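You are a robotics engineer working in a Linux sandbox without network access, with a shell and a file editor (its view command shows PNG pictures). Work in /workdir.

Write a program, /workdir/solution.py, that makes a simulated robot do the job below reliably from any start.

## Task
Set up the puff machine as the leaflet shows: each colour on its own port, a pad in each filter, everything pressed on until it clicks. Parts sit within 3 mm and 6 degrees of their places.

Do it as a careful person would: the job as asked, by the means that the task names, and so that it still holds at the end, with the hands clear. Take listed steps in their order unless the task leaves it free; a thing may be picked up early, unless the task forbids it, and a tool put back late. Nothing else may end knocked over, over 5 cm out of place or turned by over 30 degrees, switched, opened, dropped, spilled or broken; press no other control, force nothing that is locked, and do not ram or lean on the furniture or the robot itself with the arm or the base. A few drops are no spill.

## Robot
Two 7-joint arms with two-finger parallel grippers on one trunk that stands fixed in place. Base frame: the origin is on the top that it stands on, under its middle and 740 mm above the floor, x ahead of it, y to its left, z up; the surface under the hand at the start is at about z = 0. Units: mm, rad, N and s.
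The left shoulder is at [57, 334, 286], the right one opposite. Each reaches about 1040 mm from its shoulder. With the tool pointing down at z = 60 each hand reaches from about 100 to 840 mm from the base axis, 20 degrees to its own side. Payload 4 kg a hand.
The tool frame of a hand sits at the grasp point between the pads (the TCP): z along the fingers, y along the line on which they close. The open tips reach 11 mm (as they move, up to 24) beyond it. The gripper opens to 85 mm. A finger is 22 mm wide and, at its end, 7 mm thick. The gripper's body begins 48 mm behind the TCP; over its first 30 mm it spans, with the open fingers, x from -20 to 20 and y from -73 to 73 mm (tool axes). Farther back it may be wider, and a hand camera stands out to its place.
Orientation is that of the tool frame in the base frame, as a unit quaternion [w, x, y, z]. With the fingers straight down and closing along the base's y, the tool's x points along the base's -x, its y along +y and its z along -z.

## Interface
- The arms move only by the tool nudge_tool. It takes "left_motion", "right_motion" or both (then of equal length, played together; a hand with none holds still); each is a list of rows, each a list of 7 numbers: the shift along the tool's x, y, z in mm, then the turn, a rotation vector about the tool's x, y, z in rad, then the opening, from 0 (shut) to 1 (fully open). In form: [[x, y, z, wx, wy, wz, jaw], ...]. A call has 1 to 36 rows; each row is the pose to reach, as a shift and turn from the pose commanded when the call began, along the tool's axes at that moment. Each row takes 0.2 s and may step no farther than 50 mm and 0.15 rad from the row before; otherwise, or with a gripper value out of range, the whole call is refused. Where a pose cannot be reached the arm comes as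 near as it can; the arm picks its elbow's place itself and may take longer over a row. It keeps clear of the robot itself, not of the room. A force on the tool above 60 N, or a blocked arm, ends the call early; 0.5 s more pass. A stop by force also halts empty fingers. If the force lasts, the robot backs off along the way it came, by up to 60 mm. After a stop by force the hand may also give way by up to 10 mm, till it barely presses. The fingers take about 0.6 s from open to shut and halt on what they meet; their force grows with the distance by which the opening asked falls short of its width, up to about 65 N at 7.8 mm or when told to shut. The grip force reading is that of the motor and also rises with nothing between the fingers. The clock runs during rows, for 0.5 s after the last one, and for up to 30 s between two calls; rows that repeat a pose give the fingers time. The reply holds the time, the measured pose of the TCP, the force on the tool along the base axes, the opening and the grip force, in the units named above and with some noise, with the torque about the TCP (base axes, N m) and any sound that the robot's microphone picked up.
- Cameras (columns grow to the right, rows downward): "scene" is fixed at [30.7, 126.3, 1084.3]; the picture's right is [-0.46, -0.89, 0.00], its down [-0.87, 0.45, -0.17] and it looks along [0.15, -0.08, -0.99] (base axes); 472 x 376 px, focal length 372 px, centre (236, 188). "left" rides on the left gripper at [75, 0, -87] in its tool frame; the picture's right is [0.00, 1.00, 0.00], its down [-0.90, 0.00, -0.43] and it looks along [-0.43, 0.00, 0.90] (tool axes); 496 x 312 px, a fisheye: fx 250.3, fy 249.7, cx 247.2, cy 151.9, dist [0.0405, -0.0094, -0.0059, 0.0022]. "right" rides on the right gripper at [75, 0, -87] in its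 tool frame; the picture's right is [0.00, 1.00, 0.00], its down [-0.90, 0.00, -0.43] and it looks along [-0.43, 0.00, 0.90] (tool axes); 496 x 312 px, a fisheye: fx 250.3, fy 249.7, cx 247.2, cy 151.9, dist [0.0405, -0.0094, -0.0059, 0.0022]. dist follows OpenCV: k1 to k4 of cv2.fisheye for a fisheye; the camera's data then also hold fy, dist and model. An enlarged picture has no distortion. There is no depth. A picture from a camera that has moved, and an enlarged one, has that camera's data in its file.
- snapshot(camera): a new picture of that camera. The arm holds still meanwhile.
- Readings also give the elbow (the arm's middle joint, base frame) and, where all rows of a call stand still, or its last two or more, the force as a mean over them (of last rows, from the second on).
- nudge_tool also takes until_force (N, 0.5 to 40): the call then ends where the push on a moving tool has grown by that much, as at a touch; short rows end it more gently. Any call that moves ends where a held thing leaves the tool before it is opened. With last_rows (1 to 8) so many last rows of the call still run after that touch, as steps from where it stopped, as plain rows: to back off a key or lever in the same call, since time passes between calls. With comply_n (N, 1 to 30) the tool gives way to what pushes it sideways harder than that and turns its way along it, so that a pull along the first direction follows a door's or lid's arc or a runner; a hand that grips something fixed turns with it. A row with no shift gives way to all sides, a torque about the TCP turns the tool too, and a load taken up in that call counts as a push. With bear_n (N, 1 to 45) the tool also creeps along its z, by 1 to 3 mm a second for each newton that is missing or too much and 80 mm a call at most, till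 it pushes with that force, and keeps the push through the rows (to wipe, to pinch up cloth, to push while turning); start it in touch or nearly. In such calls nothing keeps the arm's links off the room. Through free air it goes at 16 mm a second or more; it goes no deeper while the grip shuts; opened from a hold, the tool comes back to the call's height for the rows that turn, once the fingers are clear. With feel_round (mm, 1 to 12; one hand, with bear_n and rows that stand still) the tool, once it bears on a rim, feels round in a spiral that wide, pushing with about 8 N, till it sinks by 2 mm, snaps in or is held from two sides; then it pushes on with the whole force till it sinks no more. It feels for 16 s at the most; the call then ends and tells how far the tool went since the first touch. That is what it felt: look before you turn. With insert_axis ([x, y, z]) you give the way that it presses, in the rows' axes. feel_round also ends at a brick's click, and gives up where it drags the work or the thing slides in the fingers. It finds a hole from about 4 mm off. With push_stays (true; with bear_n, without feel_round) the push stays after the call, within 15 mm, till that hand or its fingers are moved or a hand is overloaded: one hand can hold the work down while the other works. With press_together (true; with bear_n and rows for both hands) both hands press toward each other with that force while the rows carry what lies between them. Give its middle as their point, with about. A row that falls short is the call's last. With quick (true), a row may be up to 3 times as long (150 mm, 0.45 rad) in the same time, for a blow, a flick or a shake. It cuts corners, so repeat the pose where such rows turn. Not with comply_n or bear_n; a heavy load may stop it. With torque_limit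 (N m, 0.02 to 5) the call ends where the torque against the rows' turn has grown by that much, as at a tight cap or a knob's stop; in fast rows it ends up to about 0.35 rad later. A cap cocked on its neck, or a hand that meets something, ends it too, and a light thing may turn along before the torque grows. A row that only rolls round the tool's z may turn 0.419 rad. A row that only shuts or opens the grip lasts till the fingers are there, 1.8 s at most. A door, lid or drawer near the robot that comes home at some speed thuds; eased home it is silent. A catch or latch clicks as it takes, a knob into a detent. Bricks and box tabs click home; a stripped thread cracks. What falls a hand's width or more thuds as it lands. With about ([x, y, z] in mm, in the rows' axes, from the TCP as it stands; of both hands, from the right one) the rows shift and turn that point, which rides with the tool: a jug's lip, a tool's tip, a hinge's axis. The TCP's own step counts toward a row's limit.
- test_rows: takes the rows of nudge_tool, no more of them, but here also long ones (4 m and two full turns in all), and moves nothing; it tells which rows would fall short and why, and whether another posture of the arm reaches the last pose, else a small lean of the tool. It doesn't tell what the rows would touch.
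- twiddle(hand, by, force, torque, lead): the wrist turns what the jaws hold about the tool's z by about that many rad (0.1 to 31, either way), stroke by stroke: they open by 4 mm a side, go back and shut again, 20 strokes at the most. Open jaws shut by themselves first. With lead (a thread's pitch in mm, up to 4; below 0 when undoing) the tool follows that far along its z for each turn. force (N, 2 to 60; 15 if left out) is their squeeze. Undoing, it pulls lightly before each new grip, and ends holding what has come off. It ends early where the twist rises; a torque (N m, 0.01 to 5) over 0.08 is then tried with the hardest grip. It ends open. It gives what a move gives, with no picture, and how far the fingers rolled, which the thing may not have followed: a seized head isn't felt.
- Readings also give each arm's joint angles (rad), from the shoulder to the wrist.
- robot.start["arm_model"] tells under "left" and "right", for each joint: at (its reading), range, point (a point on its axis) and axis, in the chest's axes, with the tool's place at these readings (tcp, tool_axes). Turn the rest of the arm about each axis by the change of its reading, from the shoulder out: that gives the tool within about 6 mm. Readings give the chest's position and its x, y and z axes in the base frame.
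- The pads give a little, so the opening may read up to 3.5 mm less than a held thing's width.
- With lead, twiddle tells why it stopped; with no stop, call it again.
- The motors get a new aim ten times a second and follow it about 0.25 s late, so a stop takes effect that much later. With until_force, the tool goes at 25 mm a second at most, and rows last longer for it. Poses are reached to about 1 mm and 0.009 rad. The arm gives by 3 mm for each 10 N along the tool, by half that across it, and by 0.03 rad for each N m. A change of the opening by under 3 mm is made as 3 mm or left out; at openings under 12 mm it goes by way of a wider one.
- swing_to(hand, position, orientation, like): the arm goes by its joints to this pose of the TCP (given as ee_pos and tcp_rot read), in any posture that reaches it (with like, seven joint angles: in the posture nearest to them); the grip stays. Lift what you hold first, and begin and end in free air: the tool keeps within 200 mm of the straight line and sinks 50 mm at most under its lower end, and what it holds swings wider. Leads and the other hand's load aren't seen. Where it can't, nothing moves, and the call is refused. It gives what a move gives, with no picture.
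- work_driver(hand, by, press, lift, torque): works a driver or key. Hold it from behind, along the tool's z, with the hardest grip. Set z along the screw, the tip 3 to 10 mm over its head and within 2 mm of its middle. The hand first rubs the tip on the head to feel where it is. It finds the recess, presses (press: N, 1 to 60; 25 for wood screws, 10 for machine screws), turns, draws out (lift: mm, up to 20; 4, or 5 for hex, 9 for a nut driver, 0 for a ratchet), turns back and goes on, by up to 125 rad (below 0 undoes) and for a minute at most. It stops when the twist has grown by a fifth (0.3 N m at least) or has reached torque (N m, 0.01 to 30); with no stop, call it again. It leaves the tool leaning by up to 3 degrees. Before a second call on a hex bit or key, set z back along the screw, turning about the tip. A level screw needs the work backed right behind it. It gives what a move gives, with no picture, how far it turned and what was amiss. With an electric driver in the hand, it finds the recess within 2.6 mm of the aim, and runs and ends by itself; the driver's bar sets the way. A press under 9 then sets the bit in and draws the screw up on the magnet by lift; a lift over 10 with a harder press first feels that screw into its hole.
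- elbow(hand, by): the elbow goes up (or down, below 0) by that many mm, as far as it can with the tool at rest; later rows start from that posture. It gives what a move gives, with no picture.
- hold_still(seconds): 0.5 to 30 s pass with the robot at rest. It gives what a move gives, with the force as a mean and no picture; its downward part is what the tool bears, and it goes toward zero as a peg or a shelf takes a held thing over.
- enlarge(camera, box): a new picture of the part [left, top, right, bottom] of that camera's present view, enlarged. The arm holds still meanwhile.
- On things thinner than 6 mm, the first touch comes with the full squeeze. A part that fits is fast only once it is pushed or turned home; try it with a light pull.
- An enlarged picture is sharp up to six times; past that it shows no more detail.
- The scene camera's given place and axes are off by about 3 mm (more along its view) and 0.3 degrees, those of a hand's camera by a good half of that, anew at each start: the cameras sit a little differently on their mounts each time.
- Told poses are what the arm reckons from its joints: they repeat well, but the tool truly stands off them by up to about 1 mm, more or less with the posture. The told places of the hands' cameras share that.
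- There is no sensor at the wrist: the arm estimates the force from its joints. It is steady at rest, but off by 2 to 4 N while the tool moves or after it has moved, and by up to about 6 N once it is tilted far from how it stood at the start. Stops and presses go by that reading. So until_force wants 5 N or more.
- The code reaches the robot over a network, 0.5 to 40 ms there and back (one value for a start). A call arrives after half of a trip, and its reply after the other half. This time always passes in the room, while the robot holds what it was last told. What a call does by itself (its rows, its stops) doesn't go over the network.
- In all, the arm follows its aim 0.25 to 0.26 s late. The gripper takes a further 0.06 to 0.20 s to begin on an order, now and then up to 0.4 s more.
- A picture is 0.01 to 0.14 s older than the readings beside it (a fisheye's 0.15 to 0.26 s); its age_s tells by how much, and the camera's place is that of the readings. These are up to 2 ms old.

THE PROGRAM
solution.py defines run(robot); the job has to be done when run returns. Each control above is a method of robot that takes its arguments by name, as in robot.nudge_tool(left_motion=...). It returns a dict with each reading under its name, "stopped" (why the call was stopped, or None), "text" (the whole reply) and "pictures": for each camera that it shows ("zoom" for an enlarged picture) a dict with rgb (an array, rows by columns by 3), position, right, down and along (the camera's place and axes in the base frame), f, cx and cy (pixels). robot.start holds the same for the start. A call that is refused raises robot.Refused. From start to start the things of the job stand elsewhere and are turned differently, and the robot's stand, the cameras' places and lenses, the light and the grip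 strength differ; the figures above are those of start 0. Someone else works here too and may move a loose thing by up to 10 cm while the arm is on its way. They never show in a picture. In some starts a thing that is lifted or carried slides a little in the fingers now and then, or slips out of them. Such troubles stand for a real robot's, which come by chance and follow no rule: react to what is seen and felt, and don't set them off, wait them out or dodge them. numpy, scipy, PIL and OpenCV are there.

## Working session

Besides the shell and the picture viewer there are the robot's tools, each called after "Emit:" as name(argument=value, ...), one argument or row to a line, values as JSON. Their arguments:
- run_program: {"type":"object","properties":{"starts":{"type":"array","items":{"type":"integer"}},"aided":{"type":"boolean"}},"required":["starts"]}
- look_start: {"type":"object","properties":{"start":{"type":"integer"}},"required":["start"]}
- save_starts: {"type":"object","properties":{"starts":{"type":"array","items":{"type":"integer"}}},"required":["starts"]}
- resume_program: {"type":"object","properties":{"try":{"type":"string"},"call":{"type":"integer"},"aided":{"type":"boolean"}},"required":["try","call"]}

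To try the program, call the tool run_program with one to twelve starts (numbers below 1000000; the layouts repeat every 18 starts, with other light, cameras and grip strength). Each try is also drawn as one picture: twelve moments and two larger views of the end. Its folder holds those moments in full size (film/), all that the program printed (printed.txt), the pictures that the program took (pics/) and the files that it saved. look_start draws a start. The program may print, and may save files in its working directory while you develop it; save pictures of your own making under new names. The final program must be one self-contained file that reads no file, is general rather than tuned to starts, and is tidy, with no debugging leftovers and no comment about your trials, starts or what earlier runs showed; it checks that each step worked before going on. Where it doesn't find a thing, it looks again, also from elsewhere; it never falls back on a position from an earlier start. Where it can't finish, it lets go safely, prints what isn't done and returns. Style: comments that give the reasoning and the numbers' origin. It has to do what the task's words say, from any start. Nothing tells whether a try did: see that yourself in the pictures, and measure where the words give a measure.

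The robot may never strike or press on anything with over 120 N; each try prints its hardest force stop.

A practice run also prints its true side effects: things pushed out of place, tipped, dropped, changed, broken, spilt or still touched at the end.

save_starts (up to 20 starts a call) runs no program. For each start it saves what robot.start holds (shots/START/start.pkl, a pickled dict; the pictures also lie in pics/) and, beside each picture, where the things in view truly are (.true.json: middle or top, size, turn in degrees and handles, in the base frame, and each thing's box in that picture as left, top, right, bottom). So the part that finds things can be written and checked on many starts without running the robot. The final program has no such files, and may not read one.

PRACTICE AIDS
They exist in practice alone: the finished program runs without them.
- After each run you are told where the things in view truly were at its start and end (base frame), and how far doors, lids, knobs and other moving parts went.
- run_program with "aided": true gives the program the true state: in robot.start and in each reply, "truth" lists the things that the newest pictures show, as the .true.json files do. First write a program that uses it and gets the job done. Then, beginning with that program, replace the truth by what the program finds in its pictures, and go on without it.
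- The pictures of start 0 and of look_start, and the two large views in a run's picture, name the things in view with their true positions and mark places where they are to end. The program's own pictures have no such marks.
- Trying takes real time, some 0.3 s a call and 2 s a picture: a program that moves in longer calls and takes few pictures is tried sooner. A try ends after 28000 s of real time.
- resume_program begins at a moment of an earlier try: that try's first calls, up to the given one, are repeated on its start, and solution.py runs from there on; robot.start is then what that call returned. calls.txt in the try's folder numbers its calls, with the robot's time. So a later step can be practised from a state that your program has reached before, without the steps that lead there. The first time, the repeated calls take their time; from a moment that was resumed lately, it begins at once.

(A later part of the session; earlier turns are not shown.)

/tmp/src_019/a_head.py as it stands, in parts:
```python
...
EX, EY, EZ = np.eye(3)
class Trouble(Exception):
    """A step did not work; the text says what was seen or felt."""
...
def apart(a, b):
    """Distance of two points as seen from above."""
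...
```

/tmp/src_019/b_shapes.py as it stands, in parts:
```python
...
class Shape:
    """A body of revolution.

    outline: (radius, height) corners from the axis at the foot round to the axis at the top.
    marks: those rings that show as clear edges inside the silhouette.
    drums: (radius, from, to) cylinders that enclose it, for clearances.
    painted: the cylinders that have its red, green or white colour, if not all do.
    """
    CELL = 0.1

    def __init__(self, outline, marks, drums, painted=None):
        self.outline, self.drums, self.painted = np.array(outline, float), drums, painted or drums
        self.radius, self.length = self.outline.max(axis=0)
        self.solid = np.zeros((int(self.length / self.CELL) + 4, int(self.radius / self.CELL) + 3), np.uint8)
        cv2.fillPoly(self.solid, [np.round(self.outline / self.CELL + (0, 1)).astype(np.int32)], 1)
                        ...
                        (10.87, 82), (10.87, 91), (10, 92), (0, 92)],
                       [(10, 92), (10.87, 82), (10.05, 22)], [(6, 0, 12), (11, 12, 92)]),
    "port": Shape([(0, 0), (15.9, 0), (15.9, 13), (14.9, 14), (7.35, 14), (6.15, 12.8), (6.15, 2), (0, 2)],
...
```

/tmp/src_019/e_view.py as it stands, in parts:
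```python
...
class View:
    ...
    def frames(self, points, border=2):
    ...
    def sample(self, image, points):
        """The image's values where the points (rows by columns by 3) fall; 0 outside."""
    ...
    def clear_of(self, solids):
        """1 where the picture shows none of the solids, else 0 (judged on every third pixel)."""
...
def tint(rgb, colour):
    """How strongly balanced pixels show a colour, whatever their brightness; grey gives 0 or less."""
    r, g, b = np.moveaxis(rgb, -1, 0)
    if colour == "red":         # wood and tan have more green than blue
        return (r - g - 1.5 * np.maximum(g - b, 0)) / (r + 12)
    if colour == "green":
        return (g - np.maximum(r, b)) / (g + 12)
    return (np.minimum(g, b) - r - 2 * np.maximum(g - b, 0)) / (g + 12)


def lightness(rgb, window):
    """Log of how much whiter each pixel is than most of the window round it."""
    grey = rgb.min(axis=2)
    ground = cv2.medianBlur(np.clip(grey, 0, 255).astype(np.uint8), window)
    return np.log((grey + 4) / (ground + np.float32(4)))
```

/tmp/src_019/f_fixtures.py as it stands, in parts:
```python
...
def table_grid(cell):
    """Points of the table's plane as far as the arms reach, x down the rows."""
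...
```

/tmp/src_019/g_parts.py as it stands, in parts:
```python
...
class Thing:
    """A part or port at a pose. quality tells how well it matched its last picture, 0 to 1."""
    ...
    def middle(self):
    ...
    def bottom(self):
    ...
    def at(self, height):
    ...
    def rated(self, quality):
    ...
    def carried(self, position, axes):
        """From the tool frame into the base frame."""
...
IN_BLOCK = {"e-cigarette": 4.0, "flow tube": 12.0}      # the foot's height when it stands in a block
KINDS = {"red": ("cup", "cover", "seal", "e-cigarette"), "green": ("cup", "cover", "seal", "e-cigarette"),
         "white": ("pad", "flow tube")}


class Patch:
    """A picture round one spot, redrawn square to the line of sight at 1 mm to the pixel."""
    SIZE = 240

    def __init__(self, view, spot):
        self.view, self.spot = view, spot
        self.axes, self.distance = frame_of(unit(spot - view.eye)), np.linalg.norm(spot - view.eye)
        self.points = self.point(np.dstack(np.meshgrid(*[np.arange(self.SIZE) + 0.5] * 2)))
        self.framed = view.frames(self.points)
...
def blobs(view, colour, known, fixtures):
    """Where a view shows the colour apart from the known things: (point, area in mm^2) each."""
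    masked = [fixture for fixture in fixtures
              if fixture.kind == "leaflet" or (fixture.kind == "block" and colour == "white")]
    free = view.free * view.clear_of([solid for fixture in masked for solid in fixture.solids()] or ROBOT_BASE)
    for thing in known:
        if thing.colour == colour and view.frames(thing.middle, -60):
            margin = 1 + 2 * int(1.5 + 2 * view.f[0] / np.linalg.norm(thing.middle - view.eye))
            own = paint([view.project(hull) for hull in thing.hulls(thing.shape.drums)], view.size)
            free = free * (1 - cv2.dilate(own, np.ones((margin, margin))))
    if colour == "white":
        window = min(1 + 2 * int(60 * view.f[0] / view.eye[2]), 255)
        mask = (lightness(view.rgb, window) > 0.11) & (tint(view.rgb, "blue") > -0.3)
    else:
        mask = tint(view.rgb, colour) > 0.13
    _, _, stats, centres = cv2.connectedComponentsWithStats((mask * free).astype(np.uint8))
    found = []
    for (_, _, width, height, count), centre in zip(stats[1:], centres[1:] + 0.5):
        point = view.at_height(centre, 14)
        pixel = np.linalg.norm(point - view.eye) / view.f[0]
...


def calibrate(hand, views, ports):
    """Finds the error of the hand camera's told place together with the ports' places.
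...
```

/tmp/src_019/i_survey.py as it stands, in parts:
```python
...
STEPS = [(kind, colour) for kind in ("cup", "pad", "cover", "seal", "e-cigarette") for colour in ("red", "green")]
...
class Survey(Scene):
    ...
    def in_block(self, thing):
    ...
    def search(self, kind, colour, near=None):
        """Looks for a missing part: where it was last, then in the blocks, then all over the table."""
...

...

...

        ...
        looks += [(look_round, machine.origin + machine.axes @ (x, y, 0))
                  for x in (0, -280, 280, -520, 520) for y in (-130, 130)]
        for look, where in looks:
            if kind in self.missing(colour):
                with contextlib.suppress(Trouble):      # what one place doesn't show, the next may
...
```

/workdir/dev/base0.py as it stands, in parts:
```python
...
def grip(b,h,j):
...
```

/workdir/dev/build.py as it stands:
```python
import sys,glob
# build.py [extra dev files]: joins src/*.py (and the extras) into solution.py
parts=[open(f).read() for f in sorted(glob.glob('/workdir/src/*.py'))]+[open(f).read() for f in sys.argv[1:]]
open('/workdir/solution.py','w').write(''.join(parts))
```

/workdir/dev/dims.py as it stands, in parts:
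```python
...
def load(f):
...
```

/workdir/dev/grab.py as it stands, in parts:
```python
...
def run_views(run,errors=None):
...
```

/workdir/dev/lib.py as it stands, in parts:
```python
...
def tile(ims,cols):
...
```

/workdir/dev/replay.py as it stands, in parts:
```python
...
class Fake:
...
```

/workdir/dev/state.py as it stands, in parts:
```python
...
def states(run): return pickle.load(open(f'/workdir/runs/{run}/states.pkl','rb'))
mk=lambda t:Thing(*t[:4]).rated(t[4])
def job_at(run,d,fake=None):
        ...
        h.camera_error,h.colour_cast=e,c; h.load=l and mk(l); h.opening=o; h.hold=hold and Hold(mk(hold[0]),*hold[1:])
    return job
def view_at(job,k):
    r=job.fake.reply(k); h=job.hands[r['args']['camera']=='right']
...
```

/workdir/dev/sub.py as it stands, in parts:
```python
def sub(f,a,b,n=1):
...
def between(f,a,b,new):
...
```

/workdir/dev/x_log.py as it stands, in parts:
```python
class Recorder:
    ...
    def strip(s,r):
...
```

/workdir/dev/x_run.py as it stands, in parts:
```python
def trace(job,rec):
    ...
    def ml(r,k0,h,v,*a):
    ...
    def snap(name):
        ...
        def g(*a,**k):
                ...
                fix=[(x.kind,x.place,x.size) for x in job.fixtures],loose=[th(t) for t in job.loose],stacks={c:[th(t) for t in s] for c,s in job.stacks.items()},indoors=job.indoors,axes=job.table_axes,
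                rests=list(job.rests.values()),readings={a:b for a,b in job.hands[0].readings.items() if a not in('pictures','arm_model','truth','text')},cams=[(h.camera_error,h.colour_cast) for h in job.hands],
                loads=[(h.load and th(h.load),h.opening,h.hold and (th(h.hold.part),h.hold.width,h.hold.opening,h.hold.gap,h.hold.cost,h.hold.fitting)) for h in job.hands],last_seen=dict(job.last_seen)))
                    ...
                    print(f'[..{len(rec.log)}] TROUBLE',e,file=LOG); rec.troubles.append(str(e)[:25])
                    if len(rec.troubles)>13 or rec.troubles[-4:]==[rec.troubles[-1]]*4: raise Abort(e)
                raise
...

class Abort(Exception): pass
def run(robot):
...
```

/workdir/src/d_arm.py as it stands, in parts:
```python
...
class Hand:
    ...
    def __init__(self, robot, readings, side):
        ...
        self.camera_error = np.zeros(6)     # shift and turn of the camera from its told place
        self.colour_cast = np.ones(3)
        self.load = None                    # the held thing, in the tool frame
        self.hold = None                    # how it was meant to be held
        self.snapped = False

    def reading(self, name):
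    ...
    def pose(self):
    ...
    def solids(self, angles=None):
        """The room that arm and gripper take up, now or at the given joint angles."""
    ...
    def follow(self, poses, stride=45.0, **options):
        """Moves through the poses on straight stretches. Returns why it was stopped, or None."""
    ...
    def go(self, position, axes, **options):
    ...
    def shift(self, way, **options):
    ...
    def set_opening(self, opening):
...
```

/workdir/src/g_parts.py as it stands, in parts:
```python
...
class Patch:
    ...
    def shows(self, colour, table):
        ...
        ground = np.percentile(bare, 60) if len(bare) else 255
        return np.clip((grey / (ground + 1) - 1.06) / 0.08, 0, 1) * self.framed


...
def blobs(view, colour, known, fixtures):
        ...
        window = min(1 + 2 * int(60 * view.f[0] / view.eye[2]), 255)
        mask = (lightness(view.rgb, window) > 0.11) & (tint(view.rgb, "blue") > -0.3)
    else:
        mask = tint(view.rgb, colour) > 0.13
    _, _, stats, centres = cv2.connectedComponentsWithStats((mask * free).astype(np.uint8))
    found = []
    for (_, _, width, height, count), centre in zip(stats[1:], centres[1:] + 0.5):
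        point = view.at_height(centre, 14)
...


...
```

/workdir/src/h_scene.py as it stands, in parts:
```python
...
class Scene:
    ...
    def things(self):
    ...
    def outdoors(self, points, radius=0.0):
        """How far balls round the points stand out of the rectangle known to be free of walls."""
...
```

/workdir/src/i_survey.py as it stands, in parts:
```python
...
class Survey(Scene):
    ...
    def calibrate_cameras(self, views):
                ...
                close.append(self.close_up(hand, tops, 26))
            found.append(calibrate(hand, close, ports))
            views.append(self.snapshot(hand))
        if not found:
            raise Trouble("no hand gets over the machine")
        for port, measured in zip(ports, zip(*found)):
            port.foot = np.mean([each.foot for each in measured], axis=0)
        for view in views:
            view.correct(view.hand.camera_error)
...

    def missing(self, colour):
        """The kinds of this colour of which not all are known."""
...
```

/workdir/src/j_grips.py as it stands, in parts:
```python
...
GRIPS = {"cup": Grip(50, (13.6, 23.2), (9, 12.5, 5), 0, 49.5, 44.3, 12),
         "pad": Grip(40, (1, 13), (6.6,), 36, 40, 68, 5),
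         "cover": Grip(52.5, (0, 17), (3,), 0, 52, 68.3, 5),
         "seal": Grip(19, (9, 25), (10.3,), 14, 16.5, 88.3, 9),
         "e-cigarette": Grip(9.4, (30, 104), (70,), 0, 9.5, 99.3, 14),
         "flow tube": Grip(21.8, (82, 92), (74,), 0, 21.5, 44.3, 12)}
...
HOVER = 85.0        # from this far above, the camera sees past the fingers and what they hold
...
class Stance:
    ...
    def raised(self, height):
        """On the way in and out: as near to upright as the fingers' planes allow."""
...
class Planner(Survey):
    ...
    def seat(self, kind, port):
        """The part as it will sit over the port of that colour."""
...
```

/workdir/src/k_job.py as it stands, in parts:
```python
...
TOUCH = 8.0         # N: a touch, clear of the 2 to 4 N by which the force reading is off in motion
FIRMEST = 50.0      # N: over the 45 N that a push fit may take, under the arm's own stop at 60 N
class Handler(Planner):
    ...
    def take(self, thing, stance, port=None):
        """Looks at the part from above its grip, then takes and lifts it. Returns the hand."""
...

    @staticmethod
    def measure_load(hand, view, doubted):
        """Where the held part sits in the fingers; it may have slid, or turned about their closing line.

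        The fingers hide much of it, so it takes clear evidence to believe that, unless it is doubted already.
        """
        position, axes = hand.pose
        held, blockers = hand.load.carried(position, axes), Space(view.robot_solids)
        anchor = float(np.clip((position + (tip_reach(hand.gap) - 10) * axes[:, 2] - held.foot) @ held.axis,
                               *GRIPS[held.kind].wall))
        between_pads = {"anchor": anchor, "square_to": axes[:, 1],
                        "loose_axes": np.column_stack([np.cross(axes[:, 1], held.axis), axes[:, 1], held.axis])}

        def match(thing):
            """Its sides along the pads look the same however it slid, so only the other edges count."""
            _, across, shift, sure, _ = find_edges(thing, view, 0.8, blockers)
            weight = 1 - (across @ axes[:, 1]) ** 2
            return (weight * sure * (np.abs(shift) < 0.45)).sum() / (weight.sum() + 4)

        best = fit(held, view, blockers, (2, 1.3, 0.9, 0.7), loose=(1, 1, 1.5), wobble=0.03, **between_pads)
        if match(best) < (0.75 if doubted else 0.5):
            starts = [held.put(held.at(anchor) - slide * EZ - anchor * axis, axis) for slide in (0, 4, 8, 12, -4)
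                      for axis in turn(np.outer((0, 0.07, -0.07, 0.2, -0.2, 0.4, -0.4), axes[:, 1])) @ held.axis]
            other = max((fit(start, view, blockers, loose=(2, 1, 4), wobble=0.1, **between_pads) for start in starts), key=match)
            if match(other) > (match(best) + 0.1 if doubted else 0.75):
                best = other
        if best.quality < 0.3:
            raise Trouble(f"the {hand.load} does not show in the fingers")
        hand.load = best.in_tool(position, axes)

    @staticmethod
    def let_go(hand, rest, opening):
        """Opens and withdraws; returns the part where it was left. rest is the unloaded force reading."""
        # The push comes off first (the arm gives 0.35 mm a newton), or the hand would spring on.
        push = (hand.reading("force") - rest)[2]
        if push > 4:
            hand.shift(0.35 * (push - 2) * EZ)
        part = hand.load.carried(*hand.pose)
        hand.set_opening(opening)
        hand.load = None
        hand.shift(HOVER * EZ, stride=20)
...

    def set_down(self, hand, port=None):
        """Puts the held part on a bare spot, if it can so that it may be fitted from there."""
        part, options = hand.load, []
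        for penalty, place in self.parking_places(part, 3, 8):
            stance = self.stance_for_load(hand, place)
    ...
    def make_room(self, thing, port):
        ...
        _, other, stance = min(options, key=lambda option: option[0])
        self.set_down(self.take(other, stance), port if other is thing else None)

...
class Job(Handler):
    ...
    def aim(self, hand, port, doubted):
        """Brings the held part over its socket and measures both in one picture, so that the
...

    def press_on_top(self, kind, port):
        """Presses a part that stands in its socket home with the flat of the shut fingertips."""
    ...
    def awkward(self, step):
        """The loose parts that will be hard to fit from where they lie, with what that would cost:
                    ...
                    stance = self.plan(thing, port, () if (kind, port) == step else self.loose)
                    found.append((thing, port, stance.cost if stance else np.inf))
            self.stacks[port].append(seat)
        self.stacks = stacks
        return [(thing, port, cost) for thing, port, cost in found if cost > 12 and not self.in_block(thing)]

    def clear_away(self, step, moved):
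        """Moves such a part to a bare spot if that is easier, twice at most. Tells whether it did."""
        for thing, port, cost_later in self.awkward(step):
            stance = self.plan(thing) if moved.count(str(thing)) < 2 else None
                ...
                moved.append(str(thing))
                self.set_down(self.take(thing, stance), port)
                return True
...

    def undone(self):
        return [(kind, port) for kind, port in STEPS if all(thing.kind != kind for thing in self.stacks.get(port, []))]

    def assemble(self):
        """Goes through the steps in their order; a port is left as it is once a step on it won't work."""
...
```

View /tmp/a.png

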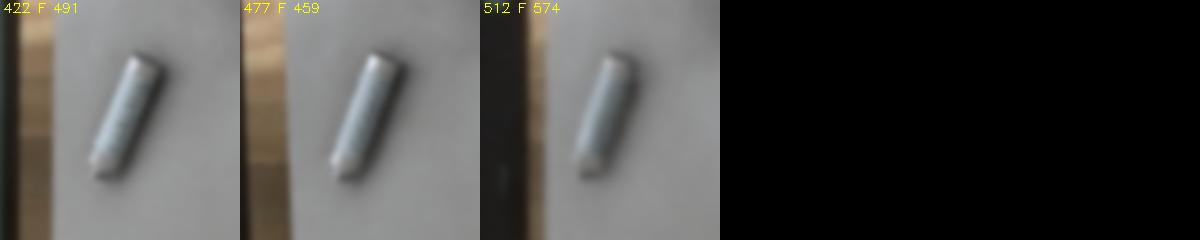

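```bash
cd /workdir && cat > /tmp/q.py <<'E'
exec(open('/workdir/dev/state.py').read())
ims=[]
for run in sorted(r.split('/')[-2] for a in ('018','019','020') for r in glob.glob(f'/workdir/runs/{a}*/states.pkl')):
    V,fake=run_views(run); d=states(run)[0]; job=job_at(run,d)
    th=[t for t in job.loose if t.kind=='flow tube'][0]
    Z,F,B=[],[],[]
    for k,v in V.items():
        if k>d['k']: break
        pts=np.linspace(th.at(35),th.at(72),9)
        if v.frames(pts).all() and v.sample(v.free,pts[None]).min()>0.9 and np.linalg.norm(v.eye-th.middle)<600:
            (Z if v.fisheye is None else F).append(np.median(tint(v.sample(v.rgb,pts[None])[0],'blue')))
        if v.fisheye is not None:
            g=table_grid(5); ok=(v.sample(v.clear_of(v.robot_solids+[s for x in job.fixtures+job.loose for s in x.solids()]),g)>0.99)&(job.outdoors(g,30)==0)&(np.linalg.norm(g-v.eye,axis=2)<600)
            t=v.sample(cv2.GaussianBlur(tint(v.rgb,'blue'),(0,0),1),g)[ok]
            if len(t)>100: B.append(np.percentile(t,[50,99]))
    print(run,'zoom',np.round(Z,2),'snap',np.round(F,2),'table',np.round(np.max(B,0),3))
E
python /tmp/q.py
```

```text
018_start1 zoom [0.06] snap [0.04 0.05 0.05] table [0.   0.01]
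018_start2 zoom [0.06] snap [0.06 0.05 0.04] table [-0.    0.01]
018_start3 zoom [0.06] snap [0.04 0.05 0.05] table [-0.    0.01]
018_start5 zoom [0.06] snap [0.04 0.06 0.05] table [-0.    0.01]
019_start1 zoom [0.06] snap [0.03 0.04 0.05] table [0.   0.01]
019_start2 zoom [0.06] snap [0.05 0.05 0.04] table [-0.    0.01]
019_start3 zoom [0.06] snap [0.05 0.05 0.05] table [-0.    0.01]
019_start5 zoom [0.06] snap [0.05 0.06 0.05] table [-0.    0.01]
020_start1 zoom [0.06] snap [0.04 0.05 0.05] table [0.   0.01]
020_start13 zoom [0.06] snap [0.04 0.05] table [-0.    0.01]
020_start17 zoom [0.06] snap [0.01 0.02 0.03 0.01] table [-0.    0.01]
020_start2 zoom [0.06] snap [0.05 0.05 0.04] table [-0.    0.01]
020_start6 zoom [0.05] snap [ 0.05  0.04  0.02  0.    0.01  0.01 -0.96] table [-0.    0.01]
020_start8 zoom [0.06 0.06] snap [0.06 0.06 0.06] table [0.   0.02]
```

```bash
cd /workdir && grep -A14 "took red seal left slant -45" runs/020_start1/trace.txt | cut -c1-260 | tail -11; cat > /tmp/q.py <<'E'
exec(open('/workdir/dev/state.py').read())
import sys
for run,col in (('020_start1','red'),('020_start13','red'),('020_start2','green')):
  fake=Fake(run); last=None; print(run)
  for k,r in enumerate(fake.log):
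    if k in fake.files:
        s=[(t['name'].split()[-1][:3],t['centre'],t.get('tilt')) for t in r.get('truth',[]) if t['name'].startswith(col) and 56.5<t['centre'][2]<156 and (t['centre'][2]<104 or 'cig' in t['name'])]
        s=' '.join(f'{a}{[int(x) for x in b]}t{c}' for a,b,c in s)
        if s and s!=last: print(k,s); last=s
print(fake.log[-30]['truth'][:1])
E
python /tmp/q.py
```

```text
  [354] touch at [ 0.1 -0.5 14. ] 
  [355] touch at [0.6 0.1 8.3] 
  [356] feel at [-3.   6.6  4. ] None
  [364] press 13.3:-3(-1,0) 5.0:-1(-2,1) 5.0:2(-2,0) 4.9:5(-1,0) 5.0:8(-2,0) 4.6:12(-2,-0) 4.2:15(-2,-0) 4.2:17(-2,-1) 3.6:21(-2,-2) 1.3:19(-1,-2)*
  [374] inspect red seal q0.36 tilt 2/4 d[2.1, -4.2, -1.7] [ 0.4 -1.1 -0.5] [264.0, -55.0, 102.0]
[335..376] done ('seal', 'red') t 671.4
  [380] seen green seal q0.81 tilt 90/90 d[1.4, -0.4, -0.6]
  [376] took green seal left slant 67.0 lean 14 gap 25.6 open 45 cost 12.9 foot [ 5.  12.5 22. ]
  [395] seen green seal q0.80 tilt 90/90 d[1.2, -0.5, 0.4]
  [391] took green seal left slant 44.9 lean 45 gap 16.3 open 35 cost 4.7 foot [-12.6   0.   37.1]
  [405] load slant 44.8 foot [-12.6  -1.2  37.1] gap 16.3 green seal q0.64 tilt 0/2 d[0.7, -0.1, 0.3]
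020_start1
143 cup[265, -58, 59]t1
196 cup[265, -58, 59]t0
259 cup[265, -58, 59]t0 cov[265, -58, 83]t0
375 cup[265, -57, 59]t3 cov[265, -56, 83]t3 sea[264, -55, 102]t4
453 cup[265, -57, 59]t2 cov[265, -56, 83]t2 sea[264, -56, 102]t2 e-c[264, -55, 152]t1
020_start13
150 cup[315, -208, 59]t1
203 cup[315, -208, 59]t0
255 cup[315, -208, 59]t0 cov[315, -208, 83]t0
316 cup[315, -208, 59]t2 cov[314, -208, 83]t2 sea[314, -207, 101]t1
363 cup[315, -208, 59]t1 cov[314, -208, 83]t1 sea[314, -208, 101]t1
370 cup[315, -208, 59]t1 cov[314, -208, 83]t1 sea[314, -208, 101]t1 e-c[313, -207, 154]t0
020_start2
228 cup[628, 35, 59]t1
271 cup[628, 35, 59]t0
330 cup[628, 35, 59]t0 cov[628, 35, 83]t0
437 cup[628, 36, 59]t3 cov[628, 37, 83]t3 sea[628, 38, 102]t5
475 cup[628, 36, 59]t3 cov[628, 37, 83]t3 sea[628, 38, 102]t4
489 cup[628, 35, 59]t2 cov[628, 36, 83]t2 sea[628, 37, 101]t2 e-c[628, 37, 152]t0
[{'name': 'filter pad', 'centre': [628.0, 36.0, 76.0], 'size': [39.0, 39.0, 14.0], 'yaw': 82.0, 'tilt': 2, 'foot_top_z': [68.0, 83.0]}]
```

```bash
cd /workdir && python dev/mlstat.py sea,e-c,flo,cup,pad,cov 020 > /tmp/ml.txt; python - <<'E'
import re,numpy as np
for l in open('/tmp/ml.txt'):
    m=re.search(r'tilt ([\d.]+)/(\d+) d\[(.*?)\] -> ([-+\d.]+) \[(.*?)\]',l)
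    if not m: print(l.strip()); continue
    d=np.array(eval(m.group(3))); mv=np.array([float(x) for x in m.group(5).split()])
    if abs(float(m.group(1))-int(m.group(2)))>1.9 or np.abs(d).max()>2.2 or abs(float(m.group(4)))>1.5 or np.abs(mv).max()>2: print(l.strip()[:150])
E
wc -l /tmp/ml.txt; grep -A8 "took green seal" runs/020_start2/trace.txt | cut -c1-240 | tail -9
```

```text
201 328 r seal -90 tilt 0.1/0 d[0.4, 0.6, -0.4] -> -17.7 [ 0.3  0.2 -1.1] q0.52 tilt 17.6/0 d[1.0, -0.3, -0.7]
201 350 l seal -45 tilt 0.1/1 d[0.5, -0.2, -0.7] -> -6.9 [-0.   0.2 -1.2] q0.68 tilt 6.9/1 d[1.0, 0.5, 0.2]
2013 296 l seal 60 tilt 0.6/1 d[0.5, 0.0, 2.3] -> -0.1 [-0.4 -1.3 -0. ] q0.57 tilt 0.6/1 d[1.5, -0.8, 2.0]
2017 127 l cup -0 tilt 0.2/2 d[-0.7, 0.5, 0.7] -> -2.5 [-0.2 -0.2  1.3] q0.84 tilt 2.3/2 d[-0.9, 0.8, -0.6]
2017 156 l cup 30 tilt 0.4/4 d[-0.3, -0.5, -0.9] -> +0.9 [ 1.   0.7 -0.4] q0.79 tilt 0.6/4 d[-1.2, -0.6, -0.1]
202 171 l cup -0 tilt 0.2/3 d[0.4, -0.2, -0.1] -> -2.2 [-0.1  0.6  1.1] q0.84 tilt 2.4/3 d[-0.2, -0.1, -1.2]
206 153 r cup -0 tilt 0.1/3 d[-0.4, -0.1, 0.1] -> -2.8 [-0.3  0.2  0.8] q0.84 tilt 2.7/3 d[-0.7, -0.2, -0.7]
206 311 l seal 60 tilt 0.2/1 d[-0.1, 0.1, 2.5] -> -0.1 [-0.7 -1.3 -0. ] q0.51 tilt 0.3/1 d[1.0, -0.5, 1.8]
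208 140 r cup 15 tilt 0.2/2 d[-0.0, 0.3, 0.9] -> -1.7 [-0.3  0.7  0.6] q0.79 tilt 1.5/2 d[-0.8, 0.4, 0.3]
66 /tmp/ml.txt
  [390] took green seal left slant 60.1 lean 30 gap 15.8 open 35 cost 4.9 foot [-18.8   0.   32.2]
  [407] load slant 59.8 foot [-18.1  -0.3  32.4] gap 15.8 green seal q0.51 tilt 0/1 d[0.0, -0.0, 0.9]
  [400] aim lean 60 socket-port [ 1.  -0.9]
  [408] touch at [ 0.4  0.2 13.9] 
  [409] touch at [0.2 0.7 7.9] 
  [410] feel at [-1.1  6.4  6.1] None
  [418] press 15.8:2(-1,0) 6.9:2(-1,-1) 6.6:4(0,-1) 6.6:7(-1,0) 6.5:9(-2,-0) 6.5:12(-2,-1) 6.5:14(-1,-0) 6.4:17(-2,-1) 6.1:18(-1,-2) 5.3:20(-2,-1) 4.9:23(-3,-2) 4.7:24(-3,-2) 4.6:27(-4,-4) 4.6:30(-5,-4) 4.5:32(-5,-5) 4.5:34(-6,-5) 4.3:36(-5
  [436] inspect green seal q0.38 tilt 3/5 d[-0.5, -1.8, -1.4] [ 0.5  2.5 -0.2] [628.0, 38.0, 102.0]
[390..438] done ('seal', 'green') t 696.3
```

```bash
cd /workdir && cat > /tmp/e.py <<'E'
exec(open('/workdir/dev/sub.py').read())
sub('src/d_arm.py','''        self.colour_cast = np.ones(3)
''','''        self.colour_cast = np.ones(3)
        self.bias = np.zeros(3)             # by which it reckons the ports to be off their records
''')
sub('src/i_survey.py','''        found = []
        for hand in self.hands[::-1]:''','''        found = {}
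        for hand in self.hands[::-1]:''')
sub('src/i_survey.py','''            found.append(calibrate(hand, close, ports))
''','''            found[hand] = np.array([port.foot for port in calibrate(hand, close, ports)])
''')
sub('src/i_survey.py','''        for port, measured in zip(ports, zip(*found)):
            port.foot = np.mean([each.foot for each in measured], axis=0)
''','''        feet = np.mean(list(found.values()), axis=0)
        for port, foot in zip(ports, feet):
            port.foot = foot
        for hand, own in found.items():
            hand.bias = (own - feet).mean(axis=0)
''')
sub('src/k_job.py','''        if match(best) < (0.75 if doubted else 0.5):
''','''        if match(best) < (0.75 if doubted else 0.5 * (held.kind != "seal")):
''')
sub('src/k_job.py','''        The fingers hide much of it, so it takes clear evidence to believe that, unless it is doubted already.
''','''        The fingers hide much of it, and squash a seal out of shape. So, unless its place is doubted
        already, a large slide is only believed on clear evidence.
''')
sub('src/k_job.py','''    def set_down(self, hand, port=None):
        """Puts the held part on a bare spot, if it can so that it may be fitted from there."""
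        part, options = hand.load, []
''','''    def set_down(self, hand):
        """Puts the held part on a bare spot, if it can so that it may be fitted from there."""
        part, options = hand.load, []
        port = next((port for kind, port in self.undone() if str(self.seat(kind, port)) == str(part)), None)
''')
sub('src/k_job.py','self.set_down(self.take(other, stance), port if other is thing else None)','self.set_down(self.take(other, stance))')
sub('src/k_job.py','self.set_down(self.take(thing, stance), port)','self.set_down(self.take(thing, stance))')
sub('src/k_job.py','''        return [(thing, port, cost) for thing, port, cost in found if cost > 12 and not self.in_block(thing)]''','''        return [(thing, cost) for thing, cost in found if cost > 11 and not self.in_block(thing)]''')
sub('src/k_job.py','found.append((thing, port, stance.cost if stance else np.inf))','found.append((thing, stance.cost if stance else np.inf))')
sub('src/k_job.py','for thing, port, cost_later in self.awkward(step):','for thing, cost_later in self.awkward(step):')
sub('src/k_job.py','''    def undone(self):
        return [(kind, port) for kind, port in STEPS if all(thing.kind != kind for thing in self.stacks.get(port, []))]

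''','')
sub('src/i_survey.py','''    def missing(self, colour):''','''    def undone(self):
        return [(kind, port) for kind, port in STEPS if all(thing.kind != kind for thing in self.stacks.get(port, []))]

    def missing(self, colour):''')
between('src/k_job.py','    @staticmethod\n    def let_go(','    def set_down(','''    @staticmethod
    def ease_off(hand, rest):
        """Takes a push off; the arm gives 0.35 mm a newton. rest is the unloaded force reading."""
        push = (hand.reading("force") - rest)[2]
        if push > 4:
            hand.shift(0.35 * (push - 2) * EZ)

    def let_go(self, hand, rest, opening):
        """Opens and withdraws; returns the part where it was left."""
        self.ease_off(hand, rest)       # or the hand would spring on
        part = hand.load.carried(*hand.pose)
        hand.set_opening(opening)
        hand.load = None
        hand.shift(HOVER * EZ, stride=20)
        return part

''')
between('src/k_job.py','    @staticmethod\n    def press(','    def press_on_top(','''    @staticmethod
    def press(hand, rest, deepest, steer, firmest=FIRMEST):
        """Pushes down in small steps till it has snapped and bears on the socket's bottom.

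        Under load the arm wanders outward by 0.1 mm a newton. A socket that holds the hand is
        yielded to; a part that would cock instead needs the hand steered back onto its line.
        """
        line = hand.pose[0]
        while hand.pose[0][2] > deepest:
            force = hand.reading("force") - rest
            # The arm gives 0.15 mm a newton across the tool; two thirds of that per step don't overshoot.
            aside = 0.1 * np.sign(force) * np.maximum(np.abs(force) - 2.5, 0) + steer * (line - hand.pose[0])
            if force[2] > (TOUCH if hand.snapped else firmest) or hand.shift(np.clip(aside, -1.2, 1.2) * (1, 1, 0) - 2 * EZ):
                break

    def insert(self, hand, port):
        """Sets the held part into its socket and, if the grip allows, presses it home."""
        kind = hand.load.kind
        entry = GRIPS[kind].entry
        for attempt in range(3):
            stance = self.aim(hand, port, doubted=attempt > 0)
            home = stance.position[2]
            hand.follow([stance.raised(entry + 25)], stride=25)
            if hand.go(*stance.raised(entry + 5), until_force=TOUCH + 2):
                self.suspects.add(port)
                raise Trouble(f"the {hand.load} met something over its socket")
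            rest, hand.snapped = hand.reading("force"), False
            hand.go(*stance.raised(-1.5), until_force=TOUCH)
            # The chamfers take up the first 2 mm. A light push lets them centre the part; feeling
            # round drags the stack askew, so it is kept for a part that truly stands on the rim.
            touch, rim = hand.pose[0][2], home + entry - 2.2
            if touch > rim and kind != "pad":
                self.press(hand, rest, min(rim, touch - 1.5), steer=0, firmest=1.5 * TOUCH)
            if hand.pose[0][2] > max(rim, touch - 1.5) and (attempt > 0 or kind == "pad"):
                hand.follow([hand.pose], bear_n=TOUCH + 2, feel_round=4, insert_axis=(-EZ @ hand.pose[1]).tolist())
            inside = hand.snapped or hand.pose[0][2] <= max(rim, touch - 1.5)
            # A pad only lies in its cup, and a seal would turn in its slanted grip.
            if inside and kind not in ("pad", "seal"):
                self.press(hand, rest, home - 4, steer=0.8 * (kind in IN_BLOCK))
            if hand.snapped and kind in IN_BLOCK:
                # Each joint has some 3 degrees of play, so the stack is set upright by its top.
                self.ease_off(hand, rest)
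                askew = hand.load.carried(*hand.pose).middle - self.stacks[port][0].foot - hand.bias
                hand.shift(np.clip(-askew, -4, 4) * (1, 1, 0), stride=1.5)
            # A loose e-cigarette wouldn't stand.
            if hand.snapped or (inside and kind != "e-cigarette"):
                self.let_go(hand, rest, stance.opening)
                return
            hand.shift(30 * EZ, stride=10)
        self.suspects.add(port)
        raise Trouble(f"the {hand.load} does not go into its socket")

''')
# the lying flow tube
sub('src/b_shapes.py','''[(6, 0, 12), (11, 12, 92)]),''','''[(6, 0, 12), (11, 12, 92)], painted=[(7, 22, 82)]),''')
sub('src/b_shapes.py','''    painted: the cylinders that have its red, green or white colour, if not all do.''','''    painted: the cylinders that show its colour, if not all do.''')
sub('src/g_parts.py','''        return np.clip((grey / (ground + 1) - 1.06) / 0.08, 0, 1) * self.framed
''','''        return np.clip(np.maximum((grey / (ground + 1) - 1.06) / 0.08, glassiness(self.rgb)), 0, 1) * self.framed
''')
sub('src/g_parts.py','''        mask = (lightness(view.rgb, window) > 0.11) & (tint(view.rgb, "blue") > -0.3)
''','''        mask = ((lightness(view.rgb, window) > 0.11) & (tint(view.rgb, "blue") > -0.3)
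                | (glassiness(view.rgb) * view.clear_of(fixtures[0].solids()) > 0.5))
''')
sub('src/e_view.py','''def lightness(''','''def glassiness(rgb):
    """1 or more on the flow tube's pale blue glass (tint 0.05), 0 or less on the table (under 0.015).
    The machine is of a deeper blue."""
    blue = cv2.GaussianBlur(tint(rgb, "blue"), (0, 0), 1)
    return np.minimum((blue - 0.015) / 0.02, (0.14 - blue) / 0.02)


def lightness(''')
sub('dev/x_run.py',"cams=[(h.camera_error,h.colour_cast) for h in job.hands],","cams=[(h.camera_error,h.colour_cast) for h in job.hands],bias=[h.bias for h in job.hands],")
E
python /tmp/e.py && cat > /tmp/q.py <<'E'
exec(open('/workdir/dev/state.py').read())
run='020_start17'
V,fake=run_views(run)
d=[d for d in states(run) if d['name']=='search' and d['k']>400][0]; job=job_at(run,d)
ims=[]
for k,v in V.items():
    if 419<k<532 and v.fisheye is not None:
        B=blobs(v,'white',job.things(),job.fixtures)
        print(k,[(p[:2].round().astype(int).tolist(),int(a)) for p,a in B if job.outdoors(p)<200])
        if k in(422,477,512): ims+=[u8(v.rgb[:,:,::-1]),u8(glassiness(v.rgb),255)]
cv2.imwrite('/tmp/a.png',tile(ims,2))
E
python /tmp/q.py
```

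```text
422 [([166, -462], 1503), ([388, 227], 508), ([393, 165], 792), ([387, -506], 2833)]
431 [([616, -657], 1982), ([300, 309], 297), ([253, -523], 965), ([224, 293], 866), ([79, -439], 2252), ([78, -72], 918)]
477 [([258, 125], 1356), ([294, 261], 1069), ([387, 194], 1097), ([166, -462], 1488), ([612, -61], 850), ([301, -648], 1128), ([465, -517], 1624)]
490 [([382, 57], 263), ([326, 48], 977), ([315, 129], 1851), ([249, 775], 2284), ([181, 197], 310)]
501 [([320, 132], 917), ([334, 34], 659), ([365, -22], 282)]
504 [([368, -29], 732), ([85, -408], 515), ([-20, -292], 3346), ([-24, -106], 2461), ([254, 217], 460), ([304, 332], 2114), ([170, 331], 2607), ([542, 759], 1425), ([-35, 123], 1242)]
509 [([298, 254], 527), ([332, 72], 303), ([787, -552], 1170), ([211, 208], 3637), ([218, -29], 3832), ([537, -513], 1653), ([352, -491], 1282)]
512 [([-43, -97], 621), ([-37, -266], 1190), ([803, -233], 919), ([135, -443], 1760), ([406, -421], 873)]
516 [([326, 52], 657), ([213, -17], 1437), ([254, 226], 2767), ([39, -57], 436), ([542, 756], 553), ([194, 360], 914)]
519 [([-85, 672], 1832), ([-219, 625], 3294), ([415, 101], 419), ([34, 169], 324)]
523 [([7, -227], 5525), ([651, -674], 1876), ([105, -400], 1291), ([225, -517], 1752), ([493, -683], 3052)]
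527 [([-59, 568], 260), ([-71, 656], 1762), ([136, 805], 2959), ([793, 722], 1456), ([311, 817], 1316), ([645, 823], 1605)]
531 [([-51, 469], 3632), ([34, 430], 3954), ([211, 123], 4014), ([282, 297], 1576), ([386, 907], 404), ([414, -153], 1427), ([482, 787], 291)]
```

View /tmp/a.png

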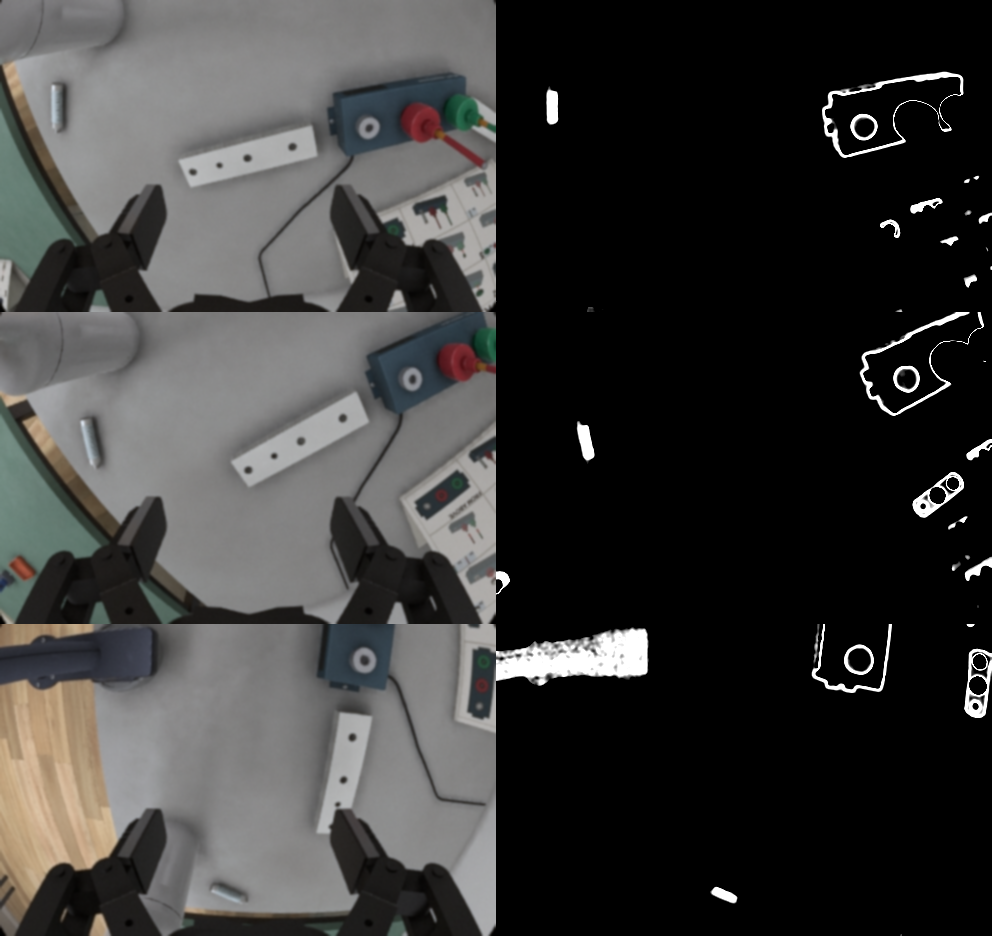

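```bash
cd /workdir && grep -n '"white"\|"blue"' src/*.py | cut -c1-190
```

```text
src/e_view.py:85:    blue = cv2.GaussianBlur(tint(rgb, "blue"), (0, 0), 1)
src/f_fixtures.py:113:    blue = [np.clip(tint(view.rgb, "blue"), 0, 0.2) for view in views]
src/f_fixtures.py:124:    for colour in ("red", "green", "white"):
src/f_fixtures.py:125:        images = [lightness(view.rgb, 31) if colour == "white" else tint(view.rgb, colour) for view in views]
src/g_parts.py:105:    if thing.colour != "white":
src/g_parts.py:137:    if thing.colour == "white":
src/g_parts.py:221:         "white": ("pad", "flow tube")}
src/g_parts.py:254:        if colour != "white":
src/g_parts.py:300:    if colour == "white":
src/g_parts.py:320:              if fixture.kind == "leaflet" or (fixture.kind == "block" and colour == "white")]
src/g_parts.py:327:    if colour == "white":
src/g_parts.py:329:        mask = ((lightness(view.rgb, window) > 0.11) & (tint(view.rgb, "blue") > -0.3)
src/g_parts.py:338:        least = 250 if colour == "white" else 30
src/i_survey.py:7:STEPS.append(("flow tube", "white"))
src/i_survey.py:11:    return "white" if kind in KINDS["white"] else port_colour
src/i_survey.py:206:                painted = [thing for thing in tried if thing.quality > 0.4 and (colour == "white" or np.median(tint(
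src/i_survey.py:225:                        unlike_pad = abs(np.log(area / 950)) if colour == "white" else -np.log(area) / 8
src/i_survey.py:271:            if colour != "white" or self.missing(colour):
src/k_job.py:23:            if colour != "white" or thing.kind in self.missing(colour):
```

```bash
cd /workdir && cat > /tmp/e.py <<'E'
exec(open('/workdir/dev/sub.py').read())
between('src/e_view.py','def glassiness(','def lightness(','')
sub('src/e_view.py','''    return (np.minimum(g, b) - r - 2 * np.maximum(g - b, 0)) / (g + 12)
''','''    blue = (np.minimum(g, b) - r - 2 * np.maximum(g - b, 0)) / (g + 12)
    # The flow tube's glass has 0.05 of it, the table 0.01 at most and the machine over 0.15.
    return 7 * np.minimum(blue - 0.008, 0.14 - blue) if colour == "glass" else blue
''')
sub('src/g_parts.py','''        return np.clip(np.maximum((grey / (ground + 1) - 1.06) / 0.08, glassiness(self.rgb)), 0, 1) * self.framed
''','''        return np.clip((grey / (ground + 1) - 1.06) / 0.08, 0, 1) * self.framed
''')
sub('src/g_parts.py','''        mask = ((lightness(view.rgb, window) > 0.11) & (tint(view.rgb, "blue") > -0.3)
                | (glassiness(view.rgb) * view.clear_of(fixtures[0].solids()) > 0.5))
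''','''        mask = (lightness(view.rgb, window) > 0.11) & (tint(view.rgb, "blue") > -0.3)
    elif colour == "glass":     # the machine's blurred outline has that tint too, but is thin
        mask = ndimage.binary_opening(tint(view.rgb, colour) > 0.11, np.ones((5, 5)))
''')
sub('src/g_parts.py','''    if thing.colour != "white":
''','''    if thing.colour in PAINTS:
''')
sub('src/g_parts.py','''    if thing.colour == "white":
''','''    if thing.colour not in PAINTS:
''')
between('src/g_parts.py','KINDS = {','class Patch','''KINDS = {"red": ("cup", "cover", "seal", "e-cigarette"), "green": ("cup", "cover", "seal", "e-cigarette"),
         "white": ("pad",), "glass": ("flow tube",)}
PAINTS = ("red", "green")


''')
sub('src/g_parts.py','least = 250 if colour == "white" else 30','least = 30 if colour in PAINTS else 250')
sub('src/i_survey.py','''    return "white" if kind in KINDS["white"] else port_colour''','''    return {"pad": "white", "flow tube": "glass"}.get(kind, port_colour)''')
sub('src/i_survey.py','(colour == "white" or np.median(tint(','(colour not in PAINTS or np.median(tint(')
sub('src/i_survey.py','if colour != "white" or self.missing(colour):','if colour in PAINTS or self.missing(colour):')
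sub('src/k_job.py','if colour != "white" or thing.kind in self.missing(colour):','if colour in PAINTS or thing.kind in self.missing(colour):')
sub('dev/state.py','mk=lambda t:Thing(*t[:4]).rated(t[4])',"mk=lambda t:Thing(t[0],'glass' if t[0]=='flow tube' else t[1],*t[2:4]).rated(t[4])")
sub('dev/state.py',"    return job\n","    for h,b in zip(job.hands,d.get('bias',())): h.bias=b\n    return job\n")
E
python /tmp/e.py && cat > /tmp/q.py <<'E'
exec(open('/workdir/dev/state.py').read())
for run in ('020_start17','020_start2','020_start8'):
  V,fake=run_views(run)
  d=[d for d in states(run) if d['name']=='search' ][-1]; job=job_at(run,d)
  job.loose=[t for t in job.loose if t.kind!='flow tube']
  out=[]
  for k,v in V.items():
    if k<532 and v.fisheye is not None:
        B=blobs(v,'glass',job.things(),job.fixtures)
        out+=[(k,*p[:2].round().astype(int).tolist(),int(a)) for p,a in B if job.outdoors(p)<200 and p[0]>0]
  print(run,out)
E
python /tmp/q.py
```

```text
020_start17 [(11, 310, -15, 446), (11, 295, 62, 3732), (17, 326, -303, 889), (17, 308, -358, 393), (20, 313, 222, 497), (32, 304, -26, 396), (35, 304, -4, 2559), (38, 327, -28, 278), (64, 269, 152, 416), (422, 269, 169, 693), (422, 167, -462, 1357), (431, 358, 89, 2430), (477, 166, -461, 1405), (490, 359, 36, 1111), (490, 359, 152, 423), (490, 360, 116, 294), (490, 321, 221, 586), (501, 300, 207, 2481), (504, 313, -22, 626), (509, 361, 184, 805), (509, 325, -22, 746), (512, 162, -455, 811), (516, 358, -6, 344), (516, 310, 79, 7473), (516, 264, -35, 319), (516, 312, 217, 1062), (519, 269, 69, 254)]
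020_start2 [(20, 146, -165, 971), (31, 422, 28, 574), (31, 454, 53, 604), (31, 488, 33, 311), (34, 145, -129, 579), (37, 515, -10, 1300), (37, 562, 33, 278), (37, 477, 36, 6952), (37, 445, -9, 258), (37, 141, -121, 586), (40, 151, -119, 408), (40, 469, -10, 303), (40, 426, 25, 717), (350, 114, -159, 574)]
020_start8 [(13, 323, 72, 436), (16, 303, -11, 275), (16, 333, 72, 274), (16, 303, 71, 391), (19, 351, 59, 604), (19, 303, 46, 484), (19, 319, -15, 702), (19, 318, -46, 279), (19, 307, -119, 2218), (19, 285, -53, 419), (19, 303, -181, 1019), (19, 305, -740, 2196), (19, 213, -740, 1644), (22, 321, 77, 348), (32, 221, -418, 579), (35, 314, -156, 690), (35, 213, -421, 888), (38, 287, -769, 1814), (38, 322, -170, 585), (38, 210, -411, 876), (64, 268, -121, 541), (64, 318, -137, 272), (88, 307, -145, 277), (223, 320, -170, 563), (223, 181, -422, 1441), (223, 281, 4, 2106), (223, 274, -84, 1536), (223, 249, 67, 802), (223, 180, 42, 982), (223, 201, 116, 496)]
```

```bash
cd /workdir && cat > /tmp/e.py <<'E'
exec(open('/workdir/dev/sub.py').read())
sub('src/g_parts.py','''    masked = [fixture for fixture in fixtures
              if fixture.kind == "leaflet" or (fixture.kind == "block" and colour == "white")]
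''','''    # The blocks are white; the machine's sheen is like glass, which only a close look tells apart.
    alike = {"white": "block", "glass": "machine" if view.fisheye is not None else None}.get(colour)
    masked = [fixture for fixture in fixtures if fixture.kind in ("leaflet", alike)]
''')
sub('src/g_parts.py','''    elif colour == "glass":     # the machine's blurred outline has that tint too, but is thin
''','''    elif colour == "glass":     # blurred outlines of blue things have that tint too, but are thin
''')
sub('src/i_survey.py','''                  for x in (0, -280, 280, -520, 520) for y in (-130, 130)]
''','''                  for x in (0, -280, 280, -520, 520) for y in (-130, 130)]
        looks += [(self.look_at_stack, port) for port in self.stacks]
''')
E
python /tmp/e.py; python /tmp/q.py; python dev/build.py dev/x_log.py dev/x_run.py; sed -n 415,421p runs/020_start17/calls.txt | cut -c1-150
```

```text
020_start17 [(17, 326, -303, 889), (17, 308, -358, 393), (422, 167, -462, 1357), (477, 166, -461, 1405), (512, 162, -455, 811)]
020_start2 [(20, 146, -165, 971), (34, 145, -129, 579), (37, 141, -121, 586), (40, 151, -119, 408), (350, 114, -159, 574)]
020_start8 [(19, 305, -740, 2196), (19, 213, -740, 1644), (32, 221, -418, 579), (35, 213, -421, 888), (38, 287, -769, 1814), (38, 210, -411, 876), (223, 181, -422, 1441), (223, 180, 42, 982), (223, 201, 116, 496)]
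415 659.8 s nudge_tool
416 660.9 s nudge_tool
417 663.0 s nudge_tool
418 664.3 s nudge_tool
419 665.8 s nudge_tool
420 667.6 s nudge_tool
421 668.7 s hold_still
```

```bash
cd /workdir && cat > dev/x_drop.py <<'E'

# dev: lets parts fall once each, to practise the recovery
_trace=trace
def trace(job,rec):
    _trace(job,rec)
    seed=int(abs(rec.start['left_ee_pos'][0])*10); rng=np.random.default_rng(seed); done=set()
    mode={}
    def drop(h):
        print(f'[{len(rec.log)}] DROP',h.load,h.load.carried(*h.pose).middle.round(),file=LOG)
        o=h.opening; h.set_opening(h.gap+12); h.set_opening(o); raise Trouble(f'{len(done)} test drop')
    take,aim=job.take,job.aim
    def take2(th,st,port=None):
        h=take(th,st,port); key=(th.kind,port)
        if port and key not in mode: mode[key]=rng.choice(['lift','over','none'],p=DROPS[th.kind])
        if port and key not in done and mode[key]=='lift': done.add(key); drop(h)
        return h
    def aim2(h,port,**k):
        s=aim(h,port,**k); key=(h.load.kind,port)
        if key not in done and mode.get(key)=='over': done.add(key); h.shift(np.r_[rng.uniform(-35,35,2),10]); drop(h)
        return s
    job.take,job.aim=take2,aim2
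DROPS={'cup':(.5,.2,.3),'pad':(.2,.2,.6),'cover':(.5,.2,.3),'seal':(.4,.2,.4),'e-cigarette':(.8,.2,0),'flow tube':(.8,.2,0)}
LIMIT=40
E
sed -i 's/len(rec.troubles)>13/len(rec.troubles)>LIMIT/; s/^class Abort(Exception): pass/class Abort(Exception): pass\nLIMIT=13/' dev/x_run.py && python dev/build.py dev/x_log.py dev/x_run.py dev/x_drop.py && python -c "import solution"
```

```text
(no output)
```

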